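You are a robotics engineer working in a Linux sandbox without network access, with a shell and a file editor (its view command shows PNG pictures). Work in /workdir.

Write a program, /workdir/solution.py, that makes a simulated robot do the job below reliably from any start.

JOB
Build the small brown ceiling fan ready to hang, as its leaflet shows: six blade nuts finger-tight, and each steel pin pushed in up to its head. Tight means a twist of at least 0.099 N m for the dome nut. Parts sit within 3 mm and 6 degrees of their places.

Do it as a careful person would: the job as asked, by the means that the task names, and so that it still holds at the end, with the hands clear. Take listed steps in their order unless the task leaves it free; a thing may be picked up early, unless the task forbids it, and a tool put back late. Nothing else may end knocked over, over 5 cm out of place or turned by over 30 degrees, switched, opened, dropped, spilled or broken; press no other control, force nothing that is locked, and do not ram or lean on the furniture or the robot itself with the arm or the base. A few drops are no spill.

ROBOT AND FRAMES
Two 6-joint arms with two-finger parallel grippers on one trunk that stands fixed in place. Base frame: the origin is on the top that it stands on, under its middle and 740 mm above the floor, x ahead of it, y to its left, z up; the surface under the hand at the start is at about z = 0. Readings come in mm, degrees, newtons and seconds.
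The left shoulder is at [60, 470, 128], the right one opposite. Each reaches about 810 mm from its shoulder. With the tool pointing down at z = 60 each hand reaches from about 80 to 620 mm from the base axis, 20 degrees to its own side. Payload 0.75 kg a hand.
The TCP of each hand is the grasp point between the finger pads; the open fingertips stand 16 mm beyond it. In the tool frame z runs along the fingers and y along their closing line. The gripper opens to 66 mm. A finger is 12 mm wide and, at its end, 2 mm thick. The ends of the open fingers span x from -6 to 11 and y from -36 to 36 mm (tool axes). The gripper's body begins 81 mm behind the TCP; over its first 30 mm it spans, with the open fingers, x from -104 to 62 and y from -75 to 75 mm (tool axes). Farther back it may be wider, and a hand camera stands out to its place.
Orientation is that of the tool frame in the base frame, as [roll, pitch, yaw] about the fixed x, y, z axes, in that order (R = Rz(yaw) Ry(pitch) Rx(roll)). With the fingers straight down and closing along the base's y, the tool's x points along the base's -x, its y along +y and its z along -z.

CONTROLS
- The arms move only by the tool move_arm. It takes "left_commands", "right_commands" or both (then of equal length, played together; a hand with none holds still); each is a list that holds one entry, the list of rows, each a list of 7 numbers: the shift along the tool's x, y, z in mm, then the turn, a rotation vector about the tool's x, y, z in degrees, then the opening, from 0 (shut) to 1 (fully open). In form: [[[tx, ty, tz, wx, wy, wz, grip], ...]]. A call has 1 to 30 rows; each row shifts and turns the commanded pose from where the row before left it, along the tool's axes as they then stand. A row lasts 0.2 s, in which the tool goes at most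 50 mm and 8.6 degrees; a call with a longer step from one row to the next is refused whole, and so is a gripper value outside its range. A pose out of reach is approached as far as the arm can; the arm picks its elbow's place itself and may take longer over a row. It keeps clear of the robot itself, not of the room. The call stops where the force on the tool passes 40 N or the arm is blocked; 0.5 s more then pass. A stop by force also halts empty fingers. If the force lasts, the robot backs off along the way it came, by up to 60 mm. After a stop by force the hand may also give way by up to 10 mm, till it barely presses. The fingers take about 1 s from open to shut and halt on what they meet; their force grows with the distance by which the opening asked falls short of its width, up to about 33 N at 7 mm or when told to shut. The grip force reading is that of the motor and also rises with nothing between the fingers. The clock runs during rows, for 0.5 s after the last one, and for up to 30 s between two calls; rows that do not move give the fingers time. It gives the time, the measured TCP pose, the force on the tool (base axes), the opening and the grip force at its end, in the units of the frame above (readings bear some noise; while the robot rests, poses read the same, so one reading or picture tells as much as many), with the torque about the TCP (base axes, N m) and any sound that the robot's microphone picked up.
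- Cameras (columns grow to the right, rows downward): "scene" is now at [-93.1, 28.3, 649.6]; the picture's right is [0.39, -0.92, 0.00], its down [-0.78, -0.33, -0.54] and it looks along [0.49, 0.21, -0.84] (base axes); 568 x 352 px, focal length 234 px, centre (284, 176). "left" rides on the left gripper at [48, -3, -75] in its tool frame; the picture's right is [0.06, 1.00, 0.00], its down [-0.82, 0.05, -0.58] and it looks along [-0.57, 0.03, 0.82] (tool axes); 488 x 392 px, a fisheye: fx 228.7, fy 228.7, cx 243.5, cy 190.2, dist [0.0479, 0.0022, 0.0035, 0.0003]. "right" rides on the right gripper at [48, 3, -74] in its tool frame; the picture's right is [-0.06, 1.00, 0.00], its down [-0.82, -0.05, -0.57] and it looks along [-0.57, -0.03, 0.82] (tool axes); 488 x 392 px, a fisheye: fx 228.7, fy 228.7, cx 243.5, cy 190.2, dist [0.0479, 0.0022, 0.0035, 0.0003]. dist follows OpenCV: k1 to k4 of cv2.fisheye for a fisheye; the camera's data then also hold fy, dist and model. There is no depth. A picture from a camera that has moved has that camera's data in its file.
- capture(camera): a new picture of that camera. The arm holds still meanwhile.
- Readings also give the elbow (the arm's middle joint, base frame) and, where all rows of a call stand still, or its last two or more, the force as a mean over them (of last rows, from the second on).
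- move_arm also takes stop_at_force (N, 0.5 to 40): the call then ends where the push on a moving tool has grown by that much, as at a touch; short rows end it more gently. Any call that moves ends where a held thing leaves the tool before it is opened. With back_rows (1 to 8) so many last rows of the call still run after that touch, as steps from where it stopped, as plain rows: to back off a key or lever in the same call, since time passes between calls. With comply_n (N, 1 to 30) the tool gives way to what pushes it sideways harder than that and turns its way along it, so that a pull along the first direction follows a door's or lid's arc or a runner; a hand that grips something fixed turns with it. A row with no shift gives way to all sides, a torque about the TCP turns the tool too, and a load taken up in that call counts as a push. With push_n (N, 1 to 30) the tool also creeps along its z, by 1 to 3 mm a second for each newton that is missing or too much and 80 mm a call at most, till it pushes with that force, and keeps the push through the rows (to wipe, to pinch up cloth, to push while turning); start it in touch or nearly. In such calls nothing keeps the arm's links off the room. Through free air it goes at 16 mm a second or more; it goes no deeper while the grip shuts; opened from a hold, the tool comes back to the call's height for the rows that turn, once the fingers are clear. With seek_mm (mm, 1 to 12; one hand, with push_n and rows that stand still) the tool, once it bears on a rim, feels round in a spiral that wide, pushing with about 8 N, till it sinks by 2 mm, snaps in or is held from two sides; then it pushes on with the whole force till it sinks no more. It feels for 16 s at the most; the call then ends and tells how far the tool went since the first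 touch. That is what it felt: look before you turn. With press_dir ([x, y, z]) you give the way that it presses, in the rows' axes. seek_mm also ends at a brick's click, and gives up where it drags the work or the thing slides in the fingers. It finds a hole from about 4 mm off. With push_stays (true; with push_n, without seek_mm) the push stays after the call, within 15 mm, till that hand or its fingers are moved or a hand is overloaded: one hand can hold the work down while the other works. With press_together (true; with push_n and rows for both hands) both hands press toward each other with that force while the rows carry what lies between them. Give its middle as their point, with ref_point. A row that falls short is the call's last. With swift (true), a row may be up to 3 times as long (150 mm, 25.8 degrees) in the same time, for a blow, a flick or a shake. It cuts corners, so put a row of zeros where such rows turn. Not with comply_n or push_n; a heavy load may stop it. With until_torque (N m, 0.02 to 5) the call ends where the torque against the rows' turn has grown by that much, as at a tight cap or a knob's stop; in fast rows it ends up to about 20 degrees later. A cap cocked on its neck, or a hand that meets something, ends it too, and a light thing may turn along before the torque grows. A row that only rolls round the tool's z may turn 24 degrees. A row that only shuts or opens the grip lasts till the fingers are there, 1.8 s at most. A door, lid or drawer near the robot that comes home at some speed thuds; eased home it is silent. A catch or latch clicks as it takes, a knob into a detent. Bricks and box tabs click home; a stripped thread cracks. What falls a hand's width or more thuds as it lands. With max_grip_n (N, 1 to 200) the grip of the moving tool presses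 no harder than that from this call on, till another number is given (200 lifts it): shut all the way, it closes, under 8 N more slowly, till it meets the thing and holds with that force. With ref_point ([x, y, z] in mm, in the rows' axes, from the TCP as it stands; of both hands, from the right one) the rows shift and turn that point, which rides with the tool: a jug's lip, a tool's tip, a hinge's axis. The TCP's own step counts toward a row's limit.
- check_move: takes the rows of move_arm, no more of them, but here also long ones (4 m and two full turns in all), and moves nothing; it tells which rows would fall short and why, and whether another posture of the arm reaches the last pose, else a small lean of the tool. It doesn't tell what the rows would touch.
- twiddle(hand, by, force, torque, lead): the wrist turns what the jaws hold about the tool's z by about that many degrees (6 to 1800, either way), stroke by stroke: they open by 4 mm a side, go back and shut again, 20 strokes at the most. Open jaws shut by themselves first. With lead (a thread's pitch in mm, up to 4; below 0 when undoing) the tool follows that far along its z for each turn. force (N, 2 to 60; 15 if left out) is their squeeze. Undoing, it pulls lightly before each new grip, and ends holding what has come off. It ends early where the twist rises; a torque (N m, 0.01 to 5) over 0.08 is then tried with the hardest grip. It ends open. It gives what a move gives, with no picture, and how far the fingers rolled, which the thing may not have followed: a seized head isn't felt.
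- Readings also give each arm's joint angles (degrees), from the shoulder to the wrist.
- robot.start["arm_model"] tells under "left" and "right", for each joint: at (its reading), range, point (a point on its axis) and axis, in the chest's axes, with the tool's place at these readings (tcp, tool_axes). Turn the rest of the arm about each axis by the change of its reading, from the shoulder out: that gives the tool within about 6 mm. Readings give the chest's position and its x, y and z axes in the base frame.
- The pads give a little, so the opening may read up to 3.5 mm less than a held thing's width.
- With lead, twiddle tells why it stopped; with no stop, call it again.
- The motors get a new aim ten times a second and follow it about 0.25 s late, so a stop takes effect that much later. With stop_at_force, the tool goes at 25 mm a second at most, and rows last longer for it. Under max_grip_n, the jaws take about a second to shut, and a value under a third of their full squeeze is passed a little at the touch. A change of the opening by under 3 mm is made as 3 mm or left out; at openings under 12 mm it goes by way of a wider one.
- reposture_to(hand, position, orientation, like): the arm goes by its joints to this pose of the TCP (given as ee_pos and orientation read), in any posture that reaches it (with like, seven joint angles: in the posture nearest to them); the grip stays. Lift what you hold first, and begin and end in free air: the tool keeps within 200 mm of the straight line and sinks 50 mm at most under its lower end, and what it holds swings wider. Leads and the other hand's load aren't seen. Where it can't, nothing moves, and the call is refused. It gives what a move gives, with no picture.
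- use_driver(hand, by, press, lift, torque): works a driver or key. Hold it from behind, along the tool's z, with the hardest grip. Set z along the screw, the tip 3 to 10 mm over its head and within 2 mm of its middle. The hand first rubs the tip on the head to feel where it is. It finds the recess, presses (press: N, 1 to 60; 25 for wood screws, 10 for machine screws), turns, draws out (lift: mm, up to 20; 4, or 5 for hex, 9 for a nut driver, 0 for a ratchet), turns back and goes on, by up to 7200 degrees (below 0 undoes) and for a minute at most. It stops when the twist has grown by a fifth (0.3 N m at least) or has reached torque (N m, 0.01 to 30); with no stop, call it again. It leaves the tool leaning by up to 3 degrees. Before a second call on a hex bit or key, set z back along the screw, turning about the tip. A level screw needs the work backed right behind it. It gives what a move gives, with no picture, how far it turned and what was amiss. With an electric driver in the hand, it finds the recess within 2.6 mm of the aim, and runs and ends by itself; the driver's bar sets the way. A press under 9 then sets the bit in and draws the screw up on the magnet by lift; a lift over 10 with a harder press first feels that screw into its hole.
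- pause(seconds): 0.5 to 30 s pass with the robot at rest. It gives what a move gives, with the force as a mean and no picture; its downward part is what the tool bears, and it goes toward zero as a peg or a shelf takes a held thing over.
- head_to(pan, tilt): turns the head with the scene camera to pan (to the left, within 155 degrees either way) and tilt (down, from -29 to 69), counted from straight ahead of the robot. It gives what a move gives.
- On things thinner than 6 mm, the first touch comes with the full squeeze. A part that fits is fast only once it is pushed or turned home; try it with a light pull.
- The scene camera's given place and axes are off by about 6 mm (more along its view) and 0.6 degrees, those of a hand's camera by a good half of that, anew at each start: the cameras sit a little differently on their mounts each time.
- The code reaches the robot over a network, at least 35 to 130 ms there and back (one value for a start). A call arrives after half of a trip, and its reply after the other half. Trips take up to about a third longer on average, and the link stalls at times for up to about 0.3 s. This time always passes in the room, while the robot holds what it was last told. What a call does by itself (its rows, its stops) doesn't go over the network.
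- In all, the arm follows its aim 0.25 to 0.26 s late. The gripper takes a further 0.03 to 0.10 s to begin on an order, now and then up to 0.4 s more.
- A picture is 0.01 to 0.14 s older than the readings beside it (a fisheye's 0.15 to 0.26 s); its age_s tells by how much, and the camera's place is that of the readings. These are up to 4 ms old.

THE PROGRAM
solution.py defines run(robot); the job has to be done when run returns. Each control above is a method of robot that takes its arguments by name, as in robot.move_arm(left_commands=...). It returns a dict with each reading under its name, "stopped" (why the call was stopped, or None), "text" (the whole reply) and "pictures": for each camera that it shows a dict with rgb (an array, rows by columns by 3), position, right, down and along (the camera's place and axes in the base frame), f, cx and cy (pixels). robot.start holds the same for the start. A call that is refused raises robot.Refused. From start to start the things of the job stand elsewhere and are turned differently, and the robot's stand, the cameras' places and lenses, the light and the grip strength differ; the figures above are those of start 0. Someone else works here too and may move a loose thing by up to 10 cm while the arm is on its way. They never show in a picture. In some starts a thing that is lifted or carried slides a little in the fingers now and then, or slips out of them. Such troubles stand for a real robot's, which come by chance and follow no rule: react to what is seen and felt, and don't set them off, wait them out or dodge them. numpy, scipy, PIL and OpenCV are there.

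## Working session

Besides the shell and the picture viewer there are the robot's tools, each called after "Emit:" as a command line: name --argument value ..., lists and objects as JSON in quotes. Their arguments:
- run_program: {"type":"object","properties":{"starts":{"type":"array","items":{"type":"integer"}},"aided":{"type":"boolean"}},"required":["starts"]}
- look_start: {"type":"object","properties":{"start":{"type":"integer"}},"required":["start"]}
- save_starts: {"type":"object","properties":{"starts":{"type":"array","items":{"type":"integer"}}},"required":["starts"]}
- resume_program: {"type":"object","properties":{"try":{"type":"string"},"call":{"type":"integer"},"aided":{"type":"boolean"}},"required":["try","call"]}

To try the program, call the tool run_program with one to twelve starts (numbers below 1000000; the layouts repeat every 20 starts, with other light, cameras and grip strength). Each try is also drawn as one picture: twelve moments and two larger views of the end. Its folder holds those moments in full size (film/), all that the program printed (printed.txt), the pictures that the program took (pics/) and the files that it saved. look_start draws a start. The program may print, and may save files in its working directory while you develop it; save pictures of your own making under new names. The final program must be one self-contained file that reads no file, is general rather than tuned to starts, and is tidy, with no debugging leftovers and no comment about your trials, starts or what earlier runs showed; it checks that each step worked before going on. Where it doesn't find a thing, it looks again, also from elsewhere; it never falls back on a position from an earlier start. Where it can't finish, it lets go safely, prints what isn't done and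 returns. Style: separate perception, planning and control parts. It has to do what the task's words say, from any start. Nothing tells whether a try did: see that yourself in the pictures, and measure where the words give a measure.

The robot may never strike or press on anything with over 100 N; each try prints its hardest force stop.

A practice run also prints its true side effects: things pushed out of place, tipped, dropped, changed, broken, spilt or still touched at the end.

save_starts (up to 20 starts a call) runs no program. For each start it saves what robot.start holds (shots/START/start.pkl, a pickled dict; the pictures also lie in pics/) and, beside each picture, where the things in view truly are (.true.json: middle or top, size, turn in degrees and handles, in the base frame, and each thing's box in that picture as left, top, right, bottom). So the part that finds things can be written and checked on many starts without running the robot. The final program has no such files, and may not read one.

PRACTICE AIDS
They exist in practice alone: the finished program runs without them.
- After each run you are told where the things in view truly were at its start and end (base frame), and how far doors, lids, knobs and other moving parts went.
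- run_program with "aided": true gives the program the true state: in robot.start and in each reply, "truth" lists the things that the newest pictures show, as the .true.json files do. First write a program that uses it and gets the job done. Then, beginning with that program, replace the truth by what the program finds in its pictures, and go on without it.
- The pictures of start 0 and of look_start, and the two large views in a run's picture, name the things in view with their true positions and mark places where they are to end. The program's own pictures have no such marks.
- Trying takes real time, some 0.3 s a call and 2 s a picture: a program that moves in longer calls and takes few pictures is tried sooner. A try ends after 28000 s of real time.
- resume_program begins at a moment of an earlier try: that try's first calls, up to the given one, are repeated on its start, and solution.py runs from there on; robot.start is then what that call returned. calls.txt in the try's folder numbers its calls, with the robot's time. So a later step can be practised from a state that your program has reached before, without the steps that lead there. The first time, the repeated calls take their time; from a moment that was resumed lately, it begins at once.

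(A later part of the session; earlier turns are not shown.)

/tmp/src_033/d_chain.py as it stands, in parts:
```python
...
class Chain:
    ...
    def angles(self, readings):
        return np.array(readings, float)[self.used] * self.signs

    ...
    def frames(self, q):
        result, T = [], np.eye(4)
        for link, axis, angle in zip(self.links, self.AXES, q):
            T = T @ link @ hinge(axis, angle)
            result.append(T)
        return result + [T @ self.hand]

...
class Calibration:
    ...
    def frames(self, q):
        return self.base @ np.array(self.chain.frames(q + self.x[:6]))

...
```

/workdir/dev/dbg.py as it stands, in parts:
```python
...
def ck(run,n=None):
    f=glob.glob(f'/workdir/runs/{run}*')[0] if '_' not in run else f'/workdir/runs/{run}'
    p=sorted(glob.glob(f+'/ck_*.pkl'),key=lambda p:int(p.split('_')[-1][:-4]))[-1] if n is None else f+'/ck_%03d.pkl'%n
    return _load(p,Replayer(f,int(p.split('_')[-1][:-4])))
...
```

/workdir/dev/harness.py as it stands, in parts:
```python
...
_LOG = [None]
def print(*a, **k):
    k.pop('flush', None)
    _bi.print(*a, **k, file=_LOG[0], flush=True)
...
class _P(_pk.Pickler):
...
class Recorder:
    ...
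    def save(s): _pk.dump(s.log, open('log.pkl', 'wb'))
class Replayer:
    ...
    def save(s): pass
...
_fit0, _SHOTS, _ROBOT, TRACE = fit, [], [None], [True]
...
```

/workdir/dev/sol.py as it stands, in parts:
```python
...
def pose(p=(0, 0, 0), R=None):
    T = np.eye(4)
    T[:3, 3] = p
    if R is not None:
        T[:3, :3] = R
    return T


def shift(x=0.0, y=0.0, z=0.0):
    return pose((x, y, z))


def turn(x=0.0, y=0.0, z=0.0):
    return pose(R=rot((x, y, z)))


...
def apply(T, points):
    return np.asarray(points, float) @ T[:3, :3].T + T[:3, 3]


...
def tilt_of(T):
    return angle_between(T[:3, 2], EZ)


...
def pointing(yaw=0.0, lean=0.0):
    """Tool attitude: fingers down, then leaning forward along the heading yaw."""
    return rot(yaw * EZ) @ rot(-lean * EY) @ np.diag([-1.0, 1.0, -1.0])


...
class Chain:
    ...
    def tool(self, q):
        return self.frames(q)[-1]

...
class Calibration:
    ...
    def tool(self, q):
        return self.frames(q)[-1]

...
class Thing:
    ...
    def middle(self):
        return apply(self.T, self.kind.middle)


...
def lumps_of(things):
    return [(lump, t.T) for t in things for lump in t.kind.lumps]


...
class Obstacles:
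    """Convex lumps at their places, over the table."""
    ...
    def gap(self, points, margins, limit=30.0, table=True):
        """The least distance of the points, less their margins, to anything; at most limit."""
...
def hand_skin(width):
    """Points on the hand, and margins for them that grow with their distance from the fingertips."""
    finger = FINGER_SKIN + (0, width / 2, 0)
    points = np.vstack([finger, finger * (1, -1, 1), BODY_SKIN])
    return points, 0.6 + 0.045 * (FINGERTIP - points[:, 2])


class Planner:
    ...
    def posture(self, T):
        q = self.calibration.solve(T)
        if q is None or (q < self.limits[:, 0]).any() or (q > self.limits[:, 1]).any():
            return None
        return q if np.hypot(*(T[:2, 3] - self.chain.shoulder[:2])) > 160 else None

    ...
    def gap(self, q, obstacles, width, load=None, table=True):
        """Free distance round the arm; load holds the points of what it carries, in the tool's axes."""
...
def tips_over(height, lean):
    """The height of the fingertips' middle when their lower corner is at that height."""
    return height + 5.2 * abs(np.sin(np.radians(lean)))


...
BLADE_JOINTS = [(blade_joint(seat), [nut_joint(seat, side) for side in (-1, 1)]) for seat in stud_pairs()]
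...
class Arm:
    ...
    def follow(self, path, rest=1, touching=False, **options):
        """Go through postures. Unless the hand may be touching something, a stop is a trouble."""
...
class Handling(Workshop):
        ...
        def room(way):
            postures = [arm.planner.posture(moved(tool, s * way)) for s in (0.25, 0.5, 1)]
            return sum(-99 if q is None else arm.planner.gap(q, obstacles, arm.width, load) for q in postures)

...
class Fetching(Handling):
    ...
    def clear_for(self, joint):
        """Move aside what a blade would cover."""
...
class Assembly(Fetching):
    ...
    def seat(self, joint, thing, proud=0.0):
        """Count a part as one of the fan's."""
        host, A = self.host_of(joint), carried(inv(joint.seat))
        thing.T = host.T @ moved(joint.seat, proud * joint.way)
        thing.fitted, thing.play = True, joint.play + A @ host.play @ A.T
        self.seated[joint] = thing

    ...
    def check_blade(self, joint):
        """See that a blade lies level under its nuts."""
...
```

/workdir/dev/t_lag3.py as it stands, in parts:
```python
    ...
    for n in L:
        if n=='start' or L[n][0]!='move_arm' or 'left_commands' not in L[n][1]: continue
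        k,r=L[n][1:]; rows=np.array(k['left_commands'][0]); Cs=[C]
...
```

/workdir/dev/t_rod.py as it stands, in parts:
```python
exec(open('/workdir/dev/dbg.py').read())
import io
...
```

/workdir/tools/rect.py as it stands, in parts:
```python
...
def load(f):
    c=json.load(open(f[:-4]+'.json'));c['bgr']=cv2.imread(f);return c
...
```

```bash
cd /workdir/runs; for n in 60 61 62 63 64 65 66 67; do echo "=== $n"; grep -E "^trouble|^> (search|park|line_up|reseat)|^maxrss|^< (pinch)" 034_start$n/log.txt | cut -c1-150 | uniq -c | head -50; done
```

```text
=== 60
      1 > park nut(411,89,7)  @45
      2 trouble: the nut has slid in the fingers
      1 > park blade(349,-114,8)  @358
      1 trouble: the nut has slid in the fingers
      1 > park reel(435,335,22)  @613
      1 > park nut(397,208,7)  @638
      1 > park blade(487,-229,8)  @658
      1 > park nut(513,47,7)  @780
      1 < pinch 37.80
      1 < pinch 30.40
      1 < pinch 37.40
      1 < pinch 36.80
      1 trouble: the reel does not go in
      1 < pinch 37.80
      1 maxrss 330 calls 1352 t 2268.6 cpu 153 {'reposture_to': 13, 'move_arm': 2771, 'capture': 336}
=== 61
      1 > park nut(401,80,7)  @44
      4 trouble: the nut has slid in the fingers
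      1 > park blade(330,-121,8)  @409
      1 > park reel(432,324,22)  @609
      1 > park nut(415,189,7)  @631
      1 > park blade(283,-271,8)  @654
      1 > park nut(433,154,7)  @769
      1 < pinch 37.40
      1 < pinch 36.50
      1 < pinch 37.80
      1 maxrss 328 calls 1283 t 2220.6 cpu 160 {'reposture_to': 16, 'move_arm': 2559, 'capture': 338}
=== 62
      1 trouble: the left arm was stopped: out of reach
      1 > park blade(362,-122,8)  @400
      1 > park reel(433,331,23)  @618
      1 > park nut(390,236,7)  @640
      1 > park shackle(395,379,30)  @660
      1 > park blade(322,-239,8)  @679
      1 trouble: the nut is not where it was
      1 > search nut [481.23 199.96   7.03]  @744
      1 > park nut(513,31,7)  @834
      1 < pinch 37.40
      1 trouble: the shackle has moved
      1 < pinch 36.70
      1 < pinch 38.00
      1 maxrss 331 calls 1302 t 2200.1 cpu 127 {'reposture_to': 14, 'move_arm': 2639, 'capture': 336}
=== 63
      1 > park blade(370,-114,8)  @239
      1 > park nut(503,257,7)  @376
      1 trouble: the nut has slid in the fingers
      1 > park trim ring(379,253,6)  @542
      1 > park reel(432,332,23)  @564
      1 > park blade(258,-248,8)  @587
      1 > park nut(447,190,7)  @637
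      1 > park nut(452,137,7)  @726
      1 < pinch 37.50
      4 trouble: the trim ring does not go in
      1 < pinch 36.60
      2 trouble: the reel does not go in
      1 < pinch 37.80
      1 maxrss 325 calls 1663 t 2593.2 cpu 146 {'reposture_to': 20, 'move_arm': 3119, 'capture': 445}
=== 64
      1 > park bell canopy(152,219,33)  @46
      1 > park nut(411,78,7)  @254
      1 trouble: the blade has slid in the fingers
      1 trouble: the left hand is held back
      1 > park trim ring(379,275,6)  @534
      1 > park reel(427,348,23)  @556
      9 trouble: the left arm was stopped: out of reach
      1 maxrss 296 calls 629 t 1092.8 cpu 73 {'reposture_to': 19, 'move_arm': 1337, 'capture': 172}
=== 65
      1 trouble: the nut is not where it was
      1 > search nut [496.11 257.15   7.5 ]  @150
      1 > park blade(367,-103,8)  @261
      1 > park nut(518,305,7)  @386
      1 > park reel(428,340,23)  @495
      9 trouble: the left arm was stopped: out of reach
      1 maxrss 286 calls 575 t 1009.8 cpu 66 {'reposture_to': 26, 'move_arm': 1211, 'capture': 164}
=== 66
      1 > park bell canopy(177,216,33)  @46
      1 > park nut(406,90,7)  @64
      1 trouble: the right arm was stopped: stopped in row 3 (right hand): the held thing left the tool; the commanded pose is now the measured one
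      1 > search nut [423.04  63.19 109.91]  @96
      1 > park nut(442,93,7)  @298
      1 > park nut(436,134,6)  @322
      1 trouble: no way to move the nut aside
      1 > park nut(436,134,6)  @322
      1 trouble: no way to move the nut aside
      1 > park nut(436,134,6)  @322
      1 trouble: no way to move the nut aside
      1 > park nut(436,134,6)  @322
      1 trouble: no way to move the nut aside
      1 > park nut(436,134,6)  @322
      1 trouble: no way to move the nut aside
      1 > park nut(436,134,6)  @322
      1 trouble: no way to move the nut aside
      1 > park nut(436,134,6)  @322
      1 trouble: no way to move the nut aside
      1 > park nut(436,134,6)  @322
      1 trouble: no way to move the nut aside
      1 > park nut(436,134,6)  @322
      1 trouble: no way to move the nut aside
      1 maxrss 294 calls 322 t 639.0 cpu 162 {'reposture_to': 6, 'move_arm': 715, 'capture': 129}
=== 67
      1 > search pin  @48
      1 > search pin  @73
      1 > park nut(477,-21,7)  @301
      1 trouble: the left arm was stopped: stopped in row 7 (left hand): the held thing left the tool; the commanded pose is now the measured one
      1 > search nut [222.49  20.56  42.36]  @360
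      1 > park nut(403,177,7)  @418
      1 > park nut(494,202,7)  @523
      1 trouble: the left arm was stopped: stopped in row 7 (left hand): the held thing left the tool; the commanded pose is now the measured one
      1 > search nut [221.12  20.96  25.24]  @543
      1 > park trim ring(418,239,6)  @662
      1 > park reel(428,322,23)  @683
      1 > park blade(289,-243,8)  @708
      1 > park nut(441,127,7)  @758
      1 > search nut  @883
      1 < pinch 37.80
      1 trouble: the left arm was stopped: stopped in row 9 (left hand): the held thing left the tool; the commanded pose is now the measured one
      1 > search shackle [372.77 397.45  73.79]  @1178
      1 > park shackle(291,394,14)  @1192
      1 > park shackle(238,298,14)  @1210
      1 < pinch 36.90
      1 < pinch 38.40
      1 maxrss 327 calls 1412 t 2505.0 cpu 191 {'reposture_to': 14, 'move_arm': 2844, 'capture': 380}
```

```bash
cd /workdir/runs; grep -n -A75 "^> park reel" 034_start64/log.txt | cut -c1-420 | head -90; echo; grep -n -A45 "^> park reel" 034_start65/log.txt | cut -c1-420 | head -50; echo; grep -n -B6 -A12 "out of reach" 034_start62/log.txt | cut -c1-420 | head -40
```

```text
405:> park reel(427,348,23)  @556
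406-> take left reel(427,348,23) lean43/h91  @556
407-   #560 see_loose s0.92 n274 c0.53  moved(tool axes) [ 0.58 -0.14 -0.68  0.05 -0.14  0.09]
408-   settle 1 calls -> 0.56
409-   #567 see_held s0.90 n242 c0.65  moved(tool axes) [ 0.02  0.32  1.02  0.11  0.95 -0.06]
410-   @567 held tool [428.63 343.39  78.43] width 28.0 gripF 15.0 F [2.3, -2.2, -2.7] Tq [-0.07, 0.03, 0.06] bias [ 0.    0.09  0.04  0.   -0.01  0.  ]
411-     hold [-1.66  0.34 -0.83  0.11  1.17 -0.06]
412-> put left lean45/h-149  @567
413-   #572 see_held s0.89 n242 c0.57  moved(tool axes) [ 0.06 -0.01 -0.5   0.05 -0.43 -0.19]
414-   #573 move_arm: left hand out of reach, approached as far as the arm can: row 5 (row 5: the arm would meet the robot's body; short by 7.0 mm and 0.0 degrees)
415-trouble: the left arm was stopped: out of reach
416-> withdraw left  @573
417-> put left lean45/h-149  @576
418-   #579 see_held s0.88 n241 c0.57  moved(tool axes) [ 0.07 -0.01 -0.13  0.02  0.1   0.04]
419-   #580 move_arm: left hand out of reach, approached as far as the arm can: row 5 (row 5: the arm would meet the robot's body; short by 8.0 mm and 0.0 degrees)
420-trouble: the left arm was stopped: out of reach
421-> withdraw left  @580
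422-> put left lean45/h-149  @583
423-   #586 see_held s0.89 n241 c0.56  moved(tool axes) [ 0.07 -0.01 -0.13  0.04  0.13  0.03]
424-   #587 move_arm: left hand out of reach, approached as far as the arm can: row 4 (row 4: the arm would meet the robot's body; short by 3.0 mm and 0.0 degrees)
425-trouble: the left arm was stopped: out of reach
426-> withdraw left  @587
427-> put left lean45/h-149  @590
428-   #593 see_held s0.89 n243 c0.53  moved(tool axes) [-0.01  0.01 -0.03 -0.03 -0.22  0.08]
429-   #594 move_arm: left hand out of reach, approached as far as the arm can: row 5 (row 5: the arm would meet the robot's body; short by 8.0 mm and 0.0 degrees)
430-trouble: the left arm was stopped: out of reach
431-> withdraw left  @594
432-> put left lean45/h-149  @597
433-   #600 see_held s0.90 n243 c0.55  moved(tool axes) [ 0.   -0.01  0.02 -0.03  0.14  0.05]
434-   #601 move_arm: left hand out of reach, approached as far as the arm can: row 5 (row 5: the arm would meet the robot's body; short by 7.0 mm and 0.0 degrees)
435-trouble: the left arm was stopped: out of reach
436-> withdraw left  @601
437-> put left lean45/h-149  @604
438-   #607 see_held s0.90 n243 c0.51  moved(tool axes) [ 0.03  0.   -0.08 -0.02 -0.04  0.12]
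439-   #608 move_arm: left hand out of reach, approached as far as the arm can: row 4 (row 4: the arm would meet the robot's body; short by 4.0 mm and 0.0 degrees)
440-trouble: the left arm was stopped: out of reach
441-> withdraw left  @608
442-> put left lean45/h-149  @611
443-   #614 see_held s0.90 n241 c0.51  moved(tool axes) [ 0.02 -0.01 -0.03 -0.03  0.09  0.12]
444-   #615 move_arm: left hand out of reach, approached as far as the arm can: row 5 (row 5: the arm would meet the robot's body; short by 7.0 mm and 0.0 degrees)
445-trouble: the left arm was stopped: out of reach
446-> withdraw left  @615
447-> put left lean45/h-149  @618
448-   #621 see_held s0.90 n241 c0.54  moved(tool axes) [ 0.01 -0.01 -0.02  0.05  0.04  0.09]
449-   #622 move_arm: left hand out of reach, approached as far as the arm can: row 4 (row 4: the arm would meet the robot's body; short by 4.0 mm and 0.0 degrees)
450-trouble: the left arm was stopped: out of reach
451-> withdraw left  @622
452-> put left lean45/h-149  @625
453-   #628 see_held s0.91 n242 c0.52  moved(tool axes) [ 0.07  0.   -0.03 -0.04  0.41  0.16]
454-   #629 move_arm: left hand out of reach, approached as far as the arm can: row 5 (row 5: the arm would meet the robot's body; short by 8.0 mm and 0.0 degrees)
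455-trouble: the left arm was stopped: out of reach
456-Traceback (most recent call last):
457-  File "solution.py", line 2339, in persist
458-    return step(*arguments)
459-  File "solution.py", line 2494, in clear_for
460-    self.empty_hands()
461-    ~~~~~~~~~~~~~~~~^^
462-  File "solution.py", line 2489, in empty_hands
463-    self.put_down(arm)
464-    ~~~~~~~~~~~~~^^^^^
465-  File "solution.py", line 2483, in put_down
466-    return self.put(arm, stance)
467-           ~~~~~~~~^^^^^^^^^^^^^
468-  File "solution.py", line 3059, in f
469-    r = f0(self, *a, **k)
470-  File "solution.py", line 2127, in put
471-    arm.line(moved(goal, 0.3 * stance.way) @ inv(arm.hold.T), 8, rest=0)
472-    ~~~~~~~~^^^^^^^^^^^^^^^^^^^^^^^^^^^^^^^^^^^^^^^^^^^^^^^^^^^^^^^^^^^^
473-  File "solution.py", line 1706, in line
474-    return self.follow(self.postures(goal, step), **options)
475-           ~~~~~~~~~~~^^^^^^^^^^^^^^^^^^^^^^^^^^^^^^^^^^^^^^
476-  File "solution.py", line 3007, in _follow
477-    q0 = self.q.copy(); r = _follow0(self, path, rest, touching, **k)
478-                            ~~~~~~~~^^^^^^^^^^^^^^^^^^^^^^^^^^^^^^^^^
479-  File "solution.py", line 1673, in follow
480-    raise Trouble(f"the {self.side} arm was stopped: {self.reply['stopped'] or 'out of reach'}")

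376:> park reel(428,340,23)  @495
377-> take left reel(428,340,23) lean43/h90  @495
378-   #498 see_loose s0.85 n274 c0.15  moved(tool axes) [ 0.82 -0.56 -0.03  0.3   0.07  0.3 ]
379-   settle 2 calls -> 0.45
380-   #506 see_held s0.92 n231 c0.46  moved(tool axes) [-0.33  0.15 -0.22  0.32 -1.15  0.45]
381-   @506 held tool [428.24 334.51  77.24] width 28.5 gripF 14.1 F [1.1, 1.5, -3.7] Tq [-0.14, -0.04, -0.02] bias [ 0.    0.04 -0.05  0.    0.02  0.1 ]
382-     hold [-1.4   0.22 -0.72  0.32 -1.41  0.45]
383-> put left lean45/h-120  @506
384-   #509 see_held s0.92 n230 c0.19  moved(tool axes) [ 0.04  0.05 -0.65  0.25  2.39  0.13]
385-   #510 move_arm: left hand out of reach, approached as far as the arm can: row 5 (row 5: the arm would meet the robot's body; short by 4.0 mm and 0.0 degrees)
386-trouble: the left arm was stopped: out of reach
387-> withdraw left  @510
388-> put left lean45/h-120  @513
389-   #517 see_held s0.90 n229 c0.26  moved(tool axes) [ 0.08 -0.02 -0.17  0.23 -0.03  0.06]
390-   #518 move_arm: left hand out of reach, approached as far as the arm can: row 5 (row 5: the arm would meet the robot's body; short by 6.0 mm and 0.0 degrees)
391-trouble: the left arm was stopped: out of reach
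392-> withdraw left  @518
393-> put left lean45/h-120  @521
394-   #525 see_held s0.91 n231 c0.24  moved(tool axes) [-0.03 -0.01 -0.07  0.15 -0.02  0.08]
395-   #526 move_arm: left hand out of reach, approached as far as the arm can: row 6 (row 6: the arm would meet the robot's body; short by 4.0 mm and 0.0 degrees)
396-trouble: the left arm was stopped: out of reach
397-> withdraw left  @526
398-> put left lean45/h-120  @529
399-   #533 see_held s0.92 n230 c0.27  moved(tool axes) [ 0.04  0.02 -0.03  0.07  0.1   0.08]
400-   #534 move_arm: left hand out of reach, approached as far as the arm can: row 5 (row 5: the arm would meet the robot's body; short by 5.0 mm and 0.0 degrees)
401-trouble: the left arm was stopped: out of reach
402-> withdraw left  @534
403-> put left lean45/h-120  @537
404-   #541 see_held s0.91 n231 c0.27  moved(tool axes) [ 0.01 -0.02 -0.04  0.09 -0.14  0.06]
405-   #542 move_arm: left hand out of reach, approached as far as the arm can: row 6 (row 6: the arm would meet the robot's body; short by 6.0 mm and 0.0 degrees)
406-trouble: the left arm was stopped: out of reach
407-> withdraw left  @542
408-> put left lean45/h-120  @545
409-   #549 see_held s0.92 n230 c0.25  moved(tool axes) [-0.1   0.02  0.09 -0.01  0.1   0.01]
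410-   #550 move_arm: left hand out of reach, approached as far as the arm can: row 5 (row 5: the arm would meet the robot's body; short by 5.0 mm and 0.0 degrees)
411-trouble: the left arm was stopped: out of reach
412-> withdraw left  @550
413-> put left lean45/h-120  @553
414-   #557 see_held s0.92 n230 c0.25  moved(tool axes) [ 0.01 -0.01  0.02 -0.01 -0.11  0.06]
415-   #558 move_arm: left hand out of reach, approached as far as the arm can: row 5 (row 5: the arm would meet the robot's body; short by 6.0 mm and 0.0 degrees)
416-trouble: the left arm was stopped: out of reach
417-> withdraw left  @558
418-> put left lean45/h-120  @561
419-   #566 see_held s0.90 n231 c0.21  moved(tool axes) [-0.01 -0.01 -0.04 -0.   -0.1   0.08]
420-   #567 move_arm: left hand out of reach, approached as far as the arm can: row 6 (row 6: the arm would meet the robot's body; short by 6.0 mm and 0.0 degrees)
421-trouble: the left arm was stopped: out of reach

175-> sight_nut nut#1  @194
176-   #196 see_fan s0.74 n277 c0.16  moved(tool axes) [-0.79 -0.18 -0.11  0.09  0.03  0.44]
177-   #196 see_fan+far s0.74 n276 c0.15  moved(tool axes) [-0.77 -0.17 -0.11  0.09  0.03  0.43]
178-   #196 sight_nut s0.59 n106 c0.68  moved(tool axes) [ 0.98 -0.49  0.74  0.06 -0.09 -5.38]
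179-< sight_nut  1.38
180-> tighten nut#1   @196
181:   #198 move_arm: left hand out of reach, approached as far as the arm can: row 2 (row 2: joint 6 at its end (1 is at the shoulder); short by 4.0 mm and 2.0 degrees)
182:trouble: the left arm was stopped: out of reach
183-> withdraw left  @198
184-> screw_on nut#1  @200
185-> sight_nut nut#1  @200
186-   #202 see_fan s0.81 n311 c0.26  moved(tool axes) [ 0.16  0.18 -0.07  0.09  0.04 -0.1 ]
187-   #202 sight_nut s0.62 n102 c0.71  moved(tool axes) [ 1.06 -0.3  -0.01  0.08 -0.15 -5.55]
188-< sight_nut  1.40
189-> run_down nut#1  1.40  @202
190-   settle 4 calls -> 1.11
191-   #208 move_arm: stopped in row 7 (left hand): the held thing left the tool; the commanded pose is now the measured one
192-< run_down True
193-> sight_nut nut#1  @208
194-   #210 see_fan s0.81 n314 c0.13  moved(tool axes) [-0.46  0.28 -0.15  0.1  -0.01  0.07]
```

```bash
cd /workdir/runs; grep -n -A200 "^> park nut(406" 034_start66/log.txt | grep -v "settle\|see_fan\|see_held\|advance\|   @" | cut -c1-200 | head -60; grep -n -A40 "^> park nut(442" 034_start66/log.txt | cut -c1-200; cat ../dev/dbg.py
```

```text
26:> park nut(406,90,7)  @64
28-> true_heading right [ 443.12 -257.58    8.25]  @76
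29-   #78 true_heading s0.87 n701 c0.62  moved(tool axes) [ 2.24  3.05  0.35 -0.27  0.18 -0.61]
30-> take right nut(406,90,7) lean49/h117  @78
31-   #81 see_loose s0.89 n87 c0.54  moved(tool axes) [ 0.99  6.82  1.66 12.73 -2.14 11.13]
35-     hold [-1.09 -0.1   2.03  0.2  -0.39  0.29]
36-> put right lean49/h119  @92
37-   #93 move_arm: stopped in row 3 (right hand): the held thing left the tool; the commanded pose is now the measured one
38-trouble: the right arm was stopped: stopped in row 3 (right hand): the held thing left the tool; the commanded pose is now the measured one
39-> withdraw right  @93
40-> search nut [423.04  63.19 109.91]  @96
41-detect nut (436,136)m1.79
43-detect nut (436,134)m1.53
44-> mount blade#0  @109
45-> take left blade(396,-8,8) lean0/h3  @109
46-   #112 see_loose s0.83 n683 c0.70  moved(tool axes) [ 0.28  0.12  0.38 -0.09  0.14  0.43]
50-     hold [-0.22  0.1  -1.74  0.36 -0.28 -0.49]
64-> set_right blade#0  @134
65-> inspect blade#0  @134
68-   #135 measure s0.87 n626 c0.47  moved(tool axes) [-5.52  0.77  5.7   0.75  8.49  0.13]
69-< measure [-0.54  0.35  3.21 -0.8   8.49 -0.08]
70-< inspect [-0.54  0.35  3.21 -0.8   8.49 -0.08]
71-== done blade#0  call 135  t 266  cpu 44  wall {'reposture_to': 4, 'move_arm': 262, 'capture': 92}
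72-> screw_on nut#1  @135
73-> start_nut nut#1  @135
74-> take left nut(492,248,7) lean0/h-136  @135
75-   #139 see_loose s0.87 n90 c0.80  moved(tool axes) [ 0.29 -0.11 -0.15 -0.21  0.16  2.72]
79-     hold [-1.   -0.01 -1.03  0.18 -0.68 -0.05]
88-< set_nut True
89-> turn_in nut#1  @155
94-< turn_in [ 0.01 -0.4   7.75]
95-> sight_nut nut#1  @160
98-   #162 sight_nut s0.86 n120 c0.73  moved(tool axes) [  1.81   2.09   0.66   0.7    0.88 -36.41]
99-< sight_nut  6.52
100-> run_down nut#1  6.52  @162
102-< run_down False
103-> sight_nut nut#1  @168
105-   #170 sight_nut s0.77 n119 c0.68  moved(tool axes) [  2.34   2.07  -0.46   0.69   0.51 -41.02]
106-< sight_nut  3.93
107-> run_down nut#1  3.93  @170
109-< run_down False
110-> sight_nut nut#1  @179
112-   #181 sight_nut s0.82 n99 c0.68  moved(tool axes) [-0.3  -1.2  -0.21 -0.24 -0.43 15.32]
113-< sight_nut  0.98
114-> run_down nut#1  0.98  @181
116-   #183 move_arm: stopped in row 7 (left hand): the torque grew by the amount asked; the commanded pose is now the measured one
117-< run_down True
118-> sight_nut nut#1  @183
120-   #185 sight_nut s0.85 n101 c0.66  moved(tool axes) [  1.78   1.88   0.33   0.05   0.45 -34.81]
121-< sight_nut  0.45
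124-< tighten True
125-< screw_on False
126-== done nut#1  call 200  t 403  cpu 46  wall {'reposture_to': 4, 'move_arm': 441, 'capture': 107}
127-> screw_on nut#2  @200
128-> start_nut nut#2  @200
129-> take left nut(454,267,7) lean0/h111  @200
130-   #205 see_loose s0.80 n91 c0.78  moved(tool axes) [-0.48  0.28  0.04  0.    0.26 -5.46]
134-     hold [ 0.61  0.22 -1.61  1.08 -0.67  0.02]
143-< set_nut True
144-> turn_in nut#2  @220
196:> park nut(442,93,7)  @298
197-> call_right_arm   @298
198-> take right nut(442,93,7) lean55/h86  @299
199-   #301 see_loose s0.92 n79 c0.79  moved(tool axes) [ 0.09  1.12  0.73 -2.55  0.29 -1.42]
200-   settle 3 calls -> 0.82
201-   #310 see_held s0.96 n58 c0.58  moved(tool axes) [-0.85  0.03  2.18 -0.11 -0.62  1.04]
202-   @310 held tool [440.68  83.91  59.25] width 12.5 gripF 8.5 F [1.0, -0.1, -3.8] Tq [0.01, -0.09, -0.14] bias [ 0.    0.09 -0.82 -0.17  0.12  0.16]
203-     hold [ 0.94  0.09  1.64 -0.04 -0.75  1.05]
204-> put right lean55/h135  @310
205-   #314 see_held s0.91 n58 c0.78  moved(tool axes) [-0.6   0.05  1.86  0.35  0.53 -0.48]
206-> advance right  [0. 0. 1.] -1.00  @316
207-< advance 0.38
208-   @317  tool [238.22  32.35  19.57] width 12.5 gripF 8.4 F [-3.1, -3.7, 3.0] Tq [-0.02, 0.0, -0.01] bias [-0.05  0.   -0.64 -0.08 -0.04  0.25]
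209-   #321 see_loose s0.85 n77 c0.88  moved(tool axes) [-0.75  0.69  1.64 -0.46  0.15 -0.29]
210-> park nut(436,134,6)  @322
211-trouble: no way to move the nut aside
212-> park nut(436,134,6)  @322
213-trouble: no way to move the nut aside
214-> park nut(436,134,6)  @322
215-trouble: no way to move the nut aside
216-> park nut(436,134,6)  @322
217-trouble: no way to move the nut aside
218-> park nut(436,134,6)  @322
219-trouble: no way to move the nut aside
220-> park nut(436,134,6)  @322
221-trouble: no way to move the nut aside
222-> park nut(436,134,6)  @322
223-trouble: no way to move the nut aside
224-> park nut(436,134,6)  @322
225-trouble: no way to move the nut aside
226-> park nut(436,134,6)  @322
227-trouble: no way to move the nut aside
228-Traceback (most recent call last):
229-  File "solution.py", line 2339, in persist
230-    return step(*arguments)
231-  File "solution.py", line 2506, in clear_for
232-    self.park(thing)
233-    ~~~~~~~~~^^^^^^^
234-  File "solution.py", line 3059, in f
235-    r = f0(self, *a, **k)
236-  File "solution.py", line 2436, in park
import sys,pickle,time,glob,json,os;sys.path[:0]=['/workdir/dev']
exec(compile(''.join(open(f).read() for f in sorted(glob.glob('/workdir/src/*.py'))),'/workdir/dev/sol.py','exec'))
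open('/workdir/dev/sol.py','w').write(''.join(open(f).read() for f in sorted(glob.glob('/workdir/src/*.py'))))
np.set_printoptions(precision=2,suppress=True,linewidth=200)
NOB=np.zeros((0,3,3))
def draw(view,items=(),s=2,size=None,centre=None,mask=False,text=''):
    H,W=view.rgb.shape[:2];g=-1 if view.dist is not None else 1
    m=view.size/2 if centre is None else view.project(np.array(centre,float));w,h=(W,H) if size is None else (size,size)
    A=np.array([[g*s,0,s*w/2-g*s*m[0]],[0,g*s,s*h/2-g*s*m[1]]],float);src=view.rgb[...,::-1].copy()
    if mask: src[cv2.morphologyEx(view.free,cv2.MORPH_GRADIENT,np.ones((2,2)))>0]=(255,0,255)
    im=cv2.warpAffine(src,A,(int(w*s),int(h*s)),flags=cv2.INTER_CUBIC)
    for it in items:
        o=Outline(view,it[0],it[1],it[3] if len(it)>3 else NOB,2000)
        for p in view.project(apply(it[1],o.local))@A[:,:2].T+A[:,2]: cv2.circle(im,tuple(p.round().astype(int)),0,it[2] if len(it)>2 else (0,255,0),-1)
    cv2.putText(im,str(text),(3,14),0,.45,(0,255,255));return im
def sheet(ims,cols,out='/workdir/view/a.png'):
    h=max(i.shape[0] for i in ims);w=max(i.shape[1] for i in ims);M=np.zeros((h*-(-len(ims)//cols),w*cols,3),np.uint8)
    for k,i in enumerate(ims): M[k//cols*h:k//cols*h+i.shape[0],k%cols*w:k%cols*w+i.shape[1]]=i
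    cv2.imwrite(out,M)
def start(s): return pickle.load(open(f'/workdir/shots/{s}/start.pkl','rb'))
def readpose(r,side): return pose(r[side+'_ee_pos'],Rotation.from_euler('xyz',r[side+'_orientation'],degrees=True).as_matrix())
exec(open('/workdir/dev/harness.py').read())
def ck(run,n=None):
    f=glob.glob(f'/workdir/runs/{run}*')[0] if '_' not in run else f'/workdir/runs/{run}'
    p=sorted(glob.glob(f+'/ck_*.pkl'),key=lambda p:int(p.split('_')[-1][:-4]))[-1] if n is None else f+'/ck_%03d.pkl'%n
    return _load(p,Replayer(f,int(p.split('_')[-1][:-4])))
def views_of(run,job,upto=None):
    R=Replayer(f'/workdir/runs/{run}'); out=[]
    last=dict(R.start)
    for n in R.log:
        if n!='start': last.update({k:v for k,v in R.log[n][2].items() if 'joint' in k or 'width' in k})
        if n!='start' and R.log[n][0]=='capture' and (upto is None or n<=upto):
            r=R.reply(n); side=R.log[n][1]['camera']
            if side=='scene': continue
            arm=getattr(job,side); pic=r['pictures'][side]; q=arm.chain.solve(given_pose(pic)@inv(arm.calibration.given_mount),arm.chain.angles(last[side+'_joint angles']))
            v=arm.view_of(pic,q,last[side+'_gripper_width']); v.n=n; v.truth=r.get('truth'); v.tool=arm.calibration.tool(q); out.append(v)
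    return out
def true_things(run):
    R=Replayer(f'/workdir/runs/{run}'); T={}
    for n in R.log:
        for t in (R.log[n] if n=='start' else R.log[n][2]).get('truth') or []: T[t['name']+str(t['centre'])]=t
    return list(T.values())
```

```bash
cd /workdir; export OPENBLAS_NUM_THREADS=1; grep -h -o "out of reach.*" runs/0[23]*/log.txt | sed 's/row [0-9]*//g; s/short by.*//' | sort | uniq -c; grep -l "meet the robot" runs/*/log.txt; cat > /tmp/a.py <<'E'
exec(open('/workdir/dev/dbg.py').read())
import re
job=ck('034_start64')
for f in sorted(glob.glob('/workdir/runs/0[1-3]*/log.txt')):
    ns=[int(m[1]) for l in open(f) for m in [re.match(r'\s+#(\d+) move_arm.*meet the robot',l)] if m]
    if not ns: continue
    L=pickle.load(open(f.replace('log.txt','log.pkl'),'rb'))
    for n in ns[:2]:
        r=L[n][2]; side='left' if 'left_commands' in L[n][1] else 'right'; arm=getattr(job,side)
        q=arm.chain.angles(r[side+'_joint angles']); F=arm.calibration.frames(q)
        print(f[14:25],n,side,q,[F[k][:3,3].round() for k in (1,2,4,-1)])
# extremes of postures that did work
Q=[]
for f in sorted(glob.glob('/workdir/runs/03[2-4]*/follow.pkl')):
    for e in pickle.load(open(f,'rb')):
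        if e[0]=='left': Q.append(e[4])
Q=np.array(Q); print(Q.shape, Q.min(0), Q.max(0)); np.save('/tmp/Q.npy',Q)
print(job.left.chain.limits, job.left.chain.shoulder)
E
python /tmp/a.py; sed -n 1,75p src/d_chain.py
```

```text
     27 out of reach
      1 out of reach")
      3 out of reach'}")
      2 out of reach, approached as far as the arm can:  (: joint 6 at its end (1 is at the shoulder); 
      1 out of reach, approached as far as the arm can:  (: the arm can't take that pose from this posture; 
     18 out of reach, approached as far as the arm can:  (: the arm would meet the robot's body; 
runs/034_start64/log.txt
runs/034_start65/log.txt
034_start64 573 left [-103.6   -3.4  147.    27.2   72.4   33.1] [array([ 59., 469., 128.]), array([ 46., 424., 430.]), array([  6., 255., 186.]), array([130., 327.,  46.])]
034_start64 580 left [-103.1   -3.2  146.7   27.5   72.2   33.7] [array([ 59., 469., 128.]), array([ 46., 423., 430.]), array([  8., 253., 186.]), array([131., 324.,  46.])]
034_start65 510 left [-72.9  -1.5 147.7  30.8  70.6  23.3] [array([ 59., 469., 128.]), array([ 72., 415., 429.]), array([122., 259., 177.]), array([202., 383.,  42.])]
034_start65 518 left [-73.1  -1.7 147.8  31.   71.   22.9] [array([ 59., 469., 128.]), array([ 71., 416., 429.]), array([121., 260., 178.]), array([203., 383.,  44.])]
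(11446, 6) [-108.71  -56.84   22.44  -87.42   21.64 -175.5 ] [ 73.14  63.61 150.08  90.47 122.48 175.19]
[[-175.  175.]
 [-104.   70.]
 [   2.  178.]
 [-175.  175.]
 [-105.  126.]
 [-175.  175.]] [ 60.  470.  128.1]


# ======================================================================================
# Kinematics of an arm, and its calibration against things that its camera sees
# ======================================================================================

MOUNT_ERROR = (3.0, 3.0, 6.0, 0.4, 0.4, 0.4)


def hinge(axis, angle):
    c, s = np.cos(np.radians(angle)), np.sin(np.radians(angle))
    i, j = (axis + 1) % 3, (axis + 2) % 3
    T = np.eye(4)
    T[i, i], T[i, j], T[j, i], T[j, j] = c, -s, s, c
    return T


def read_pose(reply, side):
    return pose(reply[side + "_ee_pos"],
                Rotation.from_euler("xyz", reply[side + "_orientation"], degrees=True).as_matrix())


class Chain:
    """Six joints with a spherical wrist. At zero angles the arm stands upright."""

    AXES = (2, 1, 1, 2, 1, 2)

    def __init__(self, start, side):
        model = start["arm_model"][side]
        self.used = [i for i, (low, high) in enumerate(model["range"]) if high > low]
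        at, points, axes, ranges = (np.array(model[key], float)[self.used] for key in ("at", "point", "axis", "range"))
        self.shoulder = points[1] + np.array([0, 0, start["chest position"][2]])
        self.signs, self.links = np.ones(6), []
        joints = [points[1], points[1], points[2], points[2], points[4], points[4]]
        T = np.eye(4)
        for i, axis in enumerate(self.AXES):
            self.links.append(pose(apply(inv(T), joints[i])))
            self.signs[i] = np.sign(T[:3, axis] @ axes[i])
            T = T @ self.links[i] @ hinge(axis, self.signs[i] * at[i])
        self.hand = inv(T) @ pose(model["tcp"], np.array(model["tool_axes"], float).T)
        self.hand = pose(self.hand[2, 3] * EZ, rot(heading(self.hand[:3, 0]) * EZ))
        self.upper, self.fore = self.links[2][[0, 2], 3], self.links[4][2, 3]
        self.links[0], self.links[4] = pose(self.shoulder), shift(z=self.fore)
        self.links[2] = shift(self.upper[0], 0, self.upper[1])
        self.limits = np.sort(ranges * self.signs[:, None], axis=1)

    def angles(self, readings):
        return np.array(readings, float)[self.used] * self.signs

    def readings(self, q):
        result = np.zeros(7)
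        result[self.used] = q * self.signs
        return result.tolist()

    def frames(self, q):
        result, T = [], np.eye(4)
        for link, axis, angle in zip(self.links, self.AXES, q):
            T = T @ link @ hinge(axis, angle)
            result.append(T)
        return result + [T @ self.hand]

    def tool(self, q):
        return self.frames(q)[-1]

    def solve(self, T, near=None):
        """Joint angles for a tool pose, elbow up; with the wrist bent forward, or else nearest to near."""
        flange = T @ inv(self.hand)
        d = flange[:3, 3] - self.shoulder
        out, length, upper = np.hypot(d[0], d[1]), np.linalg.norm(d), np.linalg.norm(self.upper)
        cosine = (upper ** 2 + length ** 2 - self.fore ** 2) / (2 * upper * length)
        if abs(cosine) > 1:
            return None
        slope = np.arctan2(out, d[2]) - np.arccos(cosine)
        fore = np.degrees(np.arctan2(out - upper * np.sin(slope), d[2] - upper * np.cos(slope))) % 360
        lift = np.degrees(slope - np.arctan2(*self.upper))
```

View /workdir/runs/034_start64/film.png

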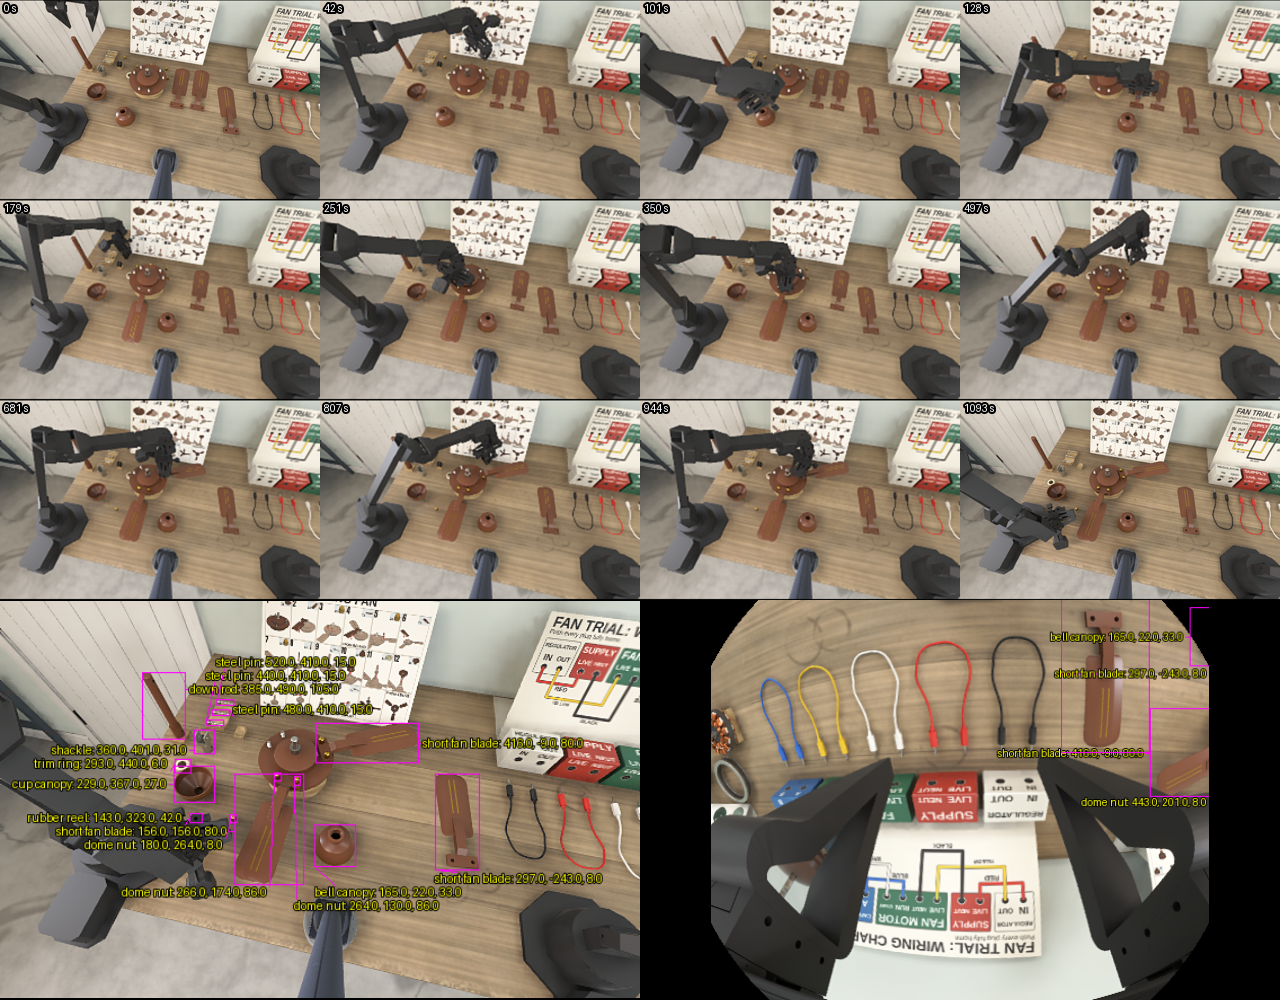

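```bash
cd /workdir; export OPENBLAS_NUM_THREADS=1; cat > /tmp/a.py <<'E'
exec(open('/workdir/dev/dbg.py').read())
job=ck('034_start64'); arm=job.left; Q=np.load('/tmp/Q.npy')
obs=Obstacles(job.room.fixtures[2:4])
def rep(q,w=28):
    T=arm.chain.tool(q); P,m=hand_skin(w); P=apply(T,P); r=np.hypot(*(P[:,:2]-(60,470)).T)
    k=r.argmin(); return r[k],P[k,2],np.hypot(*(T[:2,3]-(60,470))),T[2,3],arm.planner.gap(q,obs,w,table=False)
for q in ([-103.6,-3.4,147.,27.2,72.4,33.1],[-72.9,-1.5,147.7,30.8,70.6,23.3]): print(np.array(rep(np.array(q))))
out=[]
for q in Q:
    T=arm.chain.tool(q)
    if np.hypot(*(T[:2,3]-(60,470)))<230: out.append(np.r_[rep(q),q])
out=np.array(out); print(len(out))
print('lowest gap'); print(out[np.argsort(out[:,4])[:14]])
low=out[out[:,3]<70]; print('low'); print(low[np.argsort(low[:,2])[:60:3]])
E
python /tmp/a.py; cat > /tmp/b.py <<'E'
exec(open('/workdir/dev/dbg.py').read())
print(sorted(glob.glob('/workdir/runs/034_start66/ck*')))
job=ck('034_start66'); _ROBOT[0]=job.robot; import io; _LOG[0]=io.StringIO(); TRACE[0]=False
j=BLADE_JOINTS[0]
try:
    blade=job.seated[j[0]]; job.seat(j[0],blade); job.check_blade(j[0]); job.clear_for(BLADE_JOINTS[1][0])
except Exception as e: _bi.print('E',e,job.robot.n)
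_bi.print(_LOG[0].getvalue()[-600:])
_P(open('/workdir/runs/034_start66/ck_322.pkl','wb')).dump(job)
for t in job.room.things: _bi.print(t.kind.name,t.middle,t.fitted,tilt_of(t.T))
E
time python /tmp/b.py
```

```text
[ 95.75 119.25 147.61  40.54  20.32]
[ 98.24 103.75 154.75  35.1   23.26]
255
lowest gap
[[ 133.34   75.73  161.56   16.08   13.69   24.94   10.71  139.31  -24.34   73.69  -20.09]
 [ 132.15   89.65  160.74   29.58   14.34   25.1     7.57  139.31  -23.97   76.18  -22.03]
 [ 133.2    81.78  161.5    21.58   14.66   24.93    9.22  139.29  -23.95   74.55  -21.39]
 [  96.09  132.23  149.05   53.4    20.54 -102.9    -6.21  146.22   27.04   75.24   35.21]
 [  96.03  131.13  146.98   52.2    20.84 -103.82   -5.65  146.18   26.55   75.43   34.59]
 [  96.19  134.12  148.27   55.2    20.9  -103.52   -6.43  146.02   26.74   75.88   35.28]
 [  96.49  131.79  149.76   53.2    20.93 -102.97   -6.02  146.19   27.27   75.2    35.07]
 [  96.59  130.68  148.01   52.     21.33 -103.61   -5.51  146.12   26.8    75.32   34.49]
 [  96.73  132.02  148.1    53.1    21.48 -103.64   -5.81  146.02   26.65   75.53   34.86]
 [  96.54  148.61  154.5    80.51   21.8   -73.58  -11.12  145.12   29.65   80.99   29.42]
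 [  96.85  146.89  155.22   78.51   22.25  -72.88  -10.97  145.25   29.65   80.29   29.49]
 [  97.    148.06  155.27   79.81   22.37  -72.96  -11.25  145.12   29.58   80.56   29.49]
 [  97.03  147.5   154.63   79.61   22.39  -72.85  -10.67  145.1    29.73   80.94   29.08]
 [  97.74  130.75  149.53   52.     22.42 -103.4    -5.54  145.94   26.83   75.13   34.7 ]]
low
[[  96.03  131.13  146.98   52.2    20.84 -103.82   -5.65  146.18   26.55   75.43   34.59]
 [  96.19  134.12  148.27   55.2    20.9  -103.52   -6.43  146.02   26.74   75.88   35.28]
 [  96.49  131.79  149.76   53.2    20.93 -102.97   -6.02  146.19   27.27   75.2    35.07]
 [  98.96  123.56  154.13   54.71   23.8   -73.34   -5.13  146.33   29.8    75.7    26.15]
 [  99.61  123.96  154.96   54.91   24.53  -73.12   -5.06  146.19   29.87   75.72   26.46]
 [ 100.71  124.01  155.52   55.01   25.48  -73.21   -5.03  145.98   29.69   75.73   26.32]
 [ 132.15   89.65  160.74   29.58   14.34   25.1     7.57  139.31  -23.97   76.18  -22.03]
 [ 134.26  118.85  163.85   60.08   30.     25.57    1.78  137.79  -23.88   82.34  -23.2 ]
 [ 145.22   17.89  169.21   21.98   30.    -33.48   12.21  134.72   20.32   77.77   12.76]
 [ 145.47  204.02  171.87   60.3    30.    -31.43    1.63  134.92  -19.74   82.01  160.  ]
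 [ 121.3   103.64  175.81   24.8    30.    -76.62   -7.59  145.98   19.36   58.94 -147.09]
 [ 153.27   30.82  177.46   34.99   30.    -34.81   11.31  131.93   19.24   81.5    13.02]
 [ 136.3   139.94  184.86   60.9    30.    -79.63  -11.18  140.25   16.74   68.79 -146.31]
 [ 168.43  121.83  202.27   55.94   30.     20.96   11.94  130.67  -30.71   86.03  152.44]
 [ 164.01  127.96  206.32   66.24   30.    -12.66   12.02  131.64  -35.37   88.3   151.13]
 [ 167.62  130.91  208.08   69.24   30.    -12.29   12.02  130.68  -34.92   89.27  150.9 ]
 [ 153.88  107.55  212.61   48.09   30.    -43.17    8.87  136.18   38.32   78.2  -156.07]
 [ 173.75  117.92  213.91   57.89   30.    -26.9    12.79  129.97  -33.96   86.12  154.94]
 [ 158.04  116.    214.48   58.02   30.     25.42    9.44  134.62  -38.63   81.94  155.14]
 [ 163.9   114.36  214.67   56.06   30.    -39.1    10.48  133.02   36.69   82.65 -155.95]]
['/workdir/runs/034_start66/ck_046.pkl', '/workdir/runs/034_start66/ck_135.pkl', '/workdir/runs/034_start66/ck_200.pkl', '/workdir/runs/034_start66/ck_274.pkl', '/workdir/runs/034_start66/ck_296.pkl']
E no way to move the nut aside 322
heck_blade blade#0  @296
> park nut(442,93,7)  @298
> call_right_arm   @298
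> take right nut(442,93,7) lean55/h86  @299
   settle 3 calls -> 0.82
   @310 held tool [440.68  83.91  59.25] width 12.5 gripF 8.5 F [1.0, -0.1, -3.8] Tq [0.01, -0.09, -0.14] bias [ 0.    0.09 -0.82 -0.17  0.12  0.16]
     hold [ 0.94  0.09  1.64 -0.04 -0.75  1.05]
> put right lean55/h135  @310
> advance right  [0. 0. 1.] -1.00  @316
< advance 0.38
   @317  tool [238.22  32.35  19.57] width 12.5 gripF 8.4 F [-3.1, -3.7, 3.0] Tq [-0.02, 0.0, -0.01] bias [-0.05  0.   -0.64 -0.08 -0.04  0.25]
> park nut(436,134,6)  @322

motor [347.4  149.91  69.  ] True 0.0
blade [168.79 158.36  81.07] True 0.7296191707234927
blade [ 382.22 -111.9     8.25] False 0.0
blade [ 443.12 -257.58    8.25] False 0.0
rod [399.11 487.46 105.  ] False 0.0
bell canopy [159.9  329.38  33.45] False 0.1841690674004152
cup canopy [267.18 350.21  27.  ] False 0.0
trim ring [323.46 244.79   6.  ] False 0.0
reel [443.75 334.15  23.  ] False 89.99999999999999
pin [494.25 408.89  14.3 ] False 89.99999999999999
pin [534.24 408.59  14.3 ] False 89.99999999999999
pin [454.17 409.09  14.3 ] False 89.99999999999999
nut [279.83 174.78  85.9 ] True 0.0
nut [227.47  41.56   7.21] False 0.09404440616818661
nut [457.25 226.68   7.5 ] False 0.0
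nut [510.85 184.35   7.5 ] False 0.0
nut [278.12 130.31  85.9 ] True 0.0
shackle [410.22 429.14  30.5 ] False 0.0
nut [436.62 134.66   6.5 ] False 89.99999999999999
real	0m23.684s
user	0m22.867s
sys	0m0.088s
```

```bash
cd /workdir; export OPENBLAS_NUM_THREADS=1; cat > /tmp/b.py <<'E'
exec(open('/workdir/dev/dbg.py').read())
job=ck('034_start66',322); P=_bi.print
thing=job.room.things[-1]; room=job.room; P(thing.T)
P([ (l.corners[:,0].min(), l.corners[:,1].min()) for l,_ in room.boards])
obstacles=room.obstacles([thing]); bare=Obstacles(lumps_of([job.motor]))
for arm in (job.left,job.right):
  pl=arm.planner
  for lean in (20,28,35,42,50,58,65):
    row=''
    for yaw in range(-180,180,15):
        tips=np.r_[thing.middle[:2],tips_over(2.5,lean)+1]
        tool=pose(tips,pointing(yaw,lean))@shift(-4,0,-16); c='.'
        for sp in (0,180):
            q=pl.posture(tool@shift(4)@turn(z=sp)@shift(-4))
            if q is None: continue
            g=pl.gap(q,obstacles,0,table=False); gb=pl.gap(q,bare,0,table=False); gt=pl.gap(q,obstacles,0)
            c=max(c,'m' if gb<0 else 'o' if g<0 else 't' if gt<-1.5 else 'Y',key='.motY'.index)
        row+=c
    P(arm.side,lean,row)
E
time python /tmp/b.py
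```

```text
[[  0.6    0.    -0.8  442.62]
 [ -0.8    0.    -0.6  139.16]
 [  0.     1.     0.     6.5 ]
 [  0.     0.     0.     1.  ]]
[(np.float64(479.0), np.float64(-420.0)), (np.float64(479.0), np.float64(-390.0)), (np.float64(479.0), np.float64(-360.0)), (np.float64(747.0), np.float64(-330.0)), (np.float64(747.0), np.float64(-300.0)), (np.float64(747.0), np.float64(-270.0)), (np.float64(747.0), np.float64(-240.0)), (np.float64(747.0), np.float64(-210.0)), (np.float64(747.0), np.float64(-180.0)), (np.float64(751.0), np.float64(-150.0)), (np.float64(691.0), np.float64(-120.0)), (np.float64(535.0), np.float64(-90.0)), (np.float64(535.0), np.float64(-60.0)), (np.float64(539.0), np.float64(-30.0)), (np.float64(539.0), np.float64(0.0)), (np.float64(543.0), np.float64(30.0)), (np.float64(543.0), np.float64(60.0)), (np.float64(543.0), np.float64(90.0)), (np.float64(547.0), np.float64(120.0)), (np.float64(547.0), np.float64(150.0)), (np.float64(551.0), np.float64(180.0)), (np.float64(551.0), np.float64(210.0)), (np.float64(551.0), np.float64(240.0)), (np.float64(555.0), np.float64(270.0)), (np.float64(555.0), np.float64(300.0)), (np.float64(559.0), np.float64(330.0)), (np.float64(575.0), np.float64(360.0)), (np.float64(667.0), np.float64(390.0)), (np.float64(755.0), np.float64(420.0))]
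left 20 ommmmmmmmmmmmmmmmmmmmmmo
left 28 Yommmmmmmmmmmmmmmmmm...Y
left 35 .Yommmmmmmmmmmmmmmm.....
left 42 .oommmmmm.mmmmmmmm......
left 50 ..oommmmmmmmmmmmm.......
left 58 ...ommmmm.mmmmmmm.......
left 65 ...oommmm.mmmmmmm.......
right 20 ........................
right 28 ........................
right 35 ..............mmmm......
right 42 ..............mmmmm.....
right 50 ..............mm.mm.....
right 58 .............mmm.mm.....
right 65 .............mmm.mm.....
real	0m2.036s
user	0m1.704s
sys	0m0.306s
```

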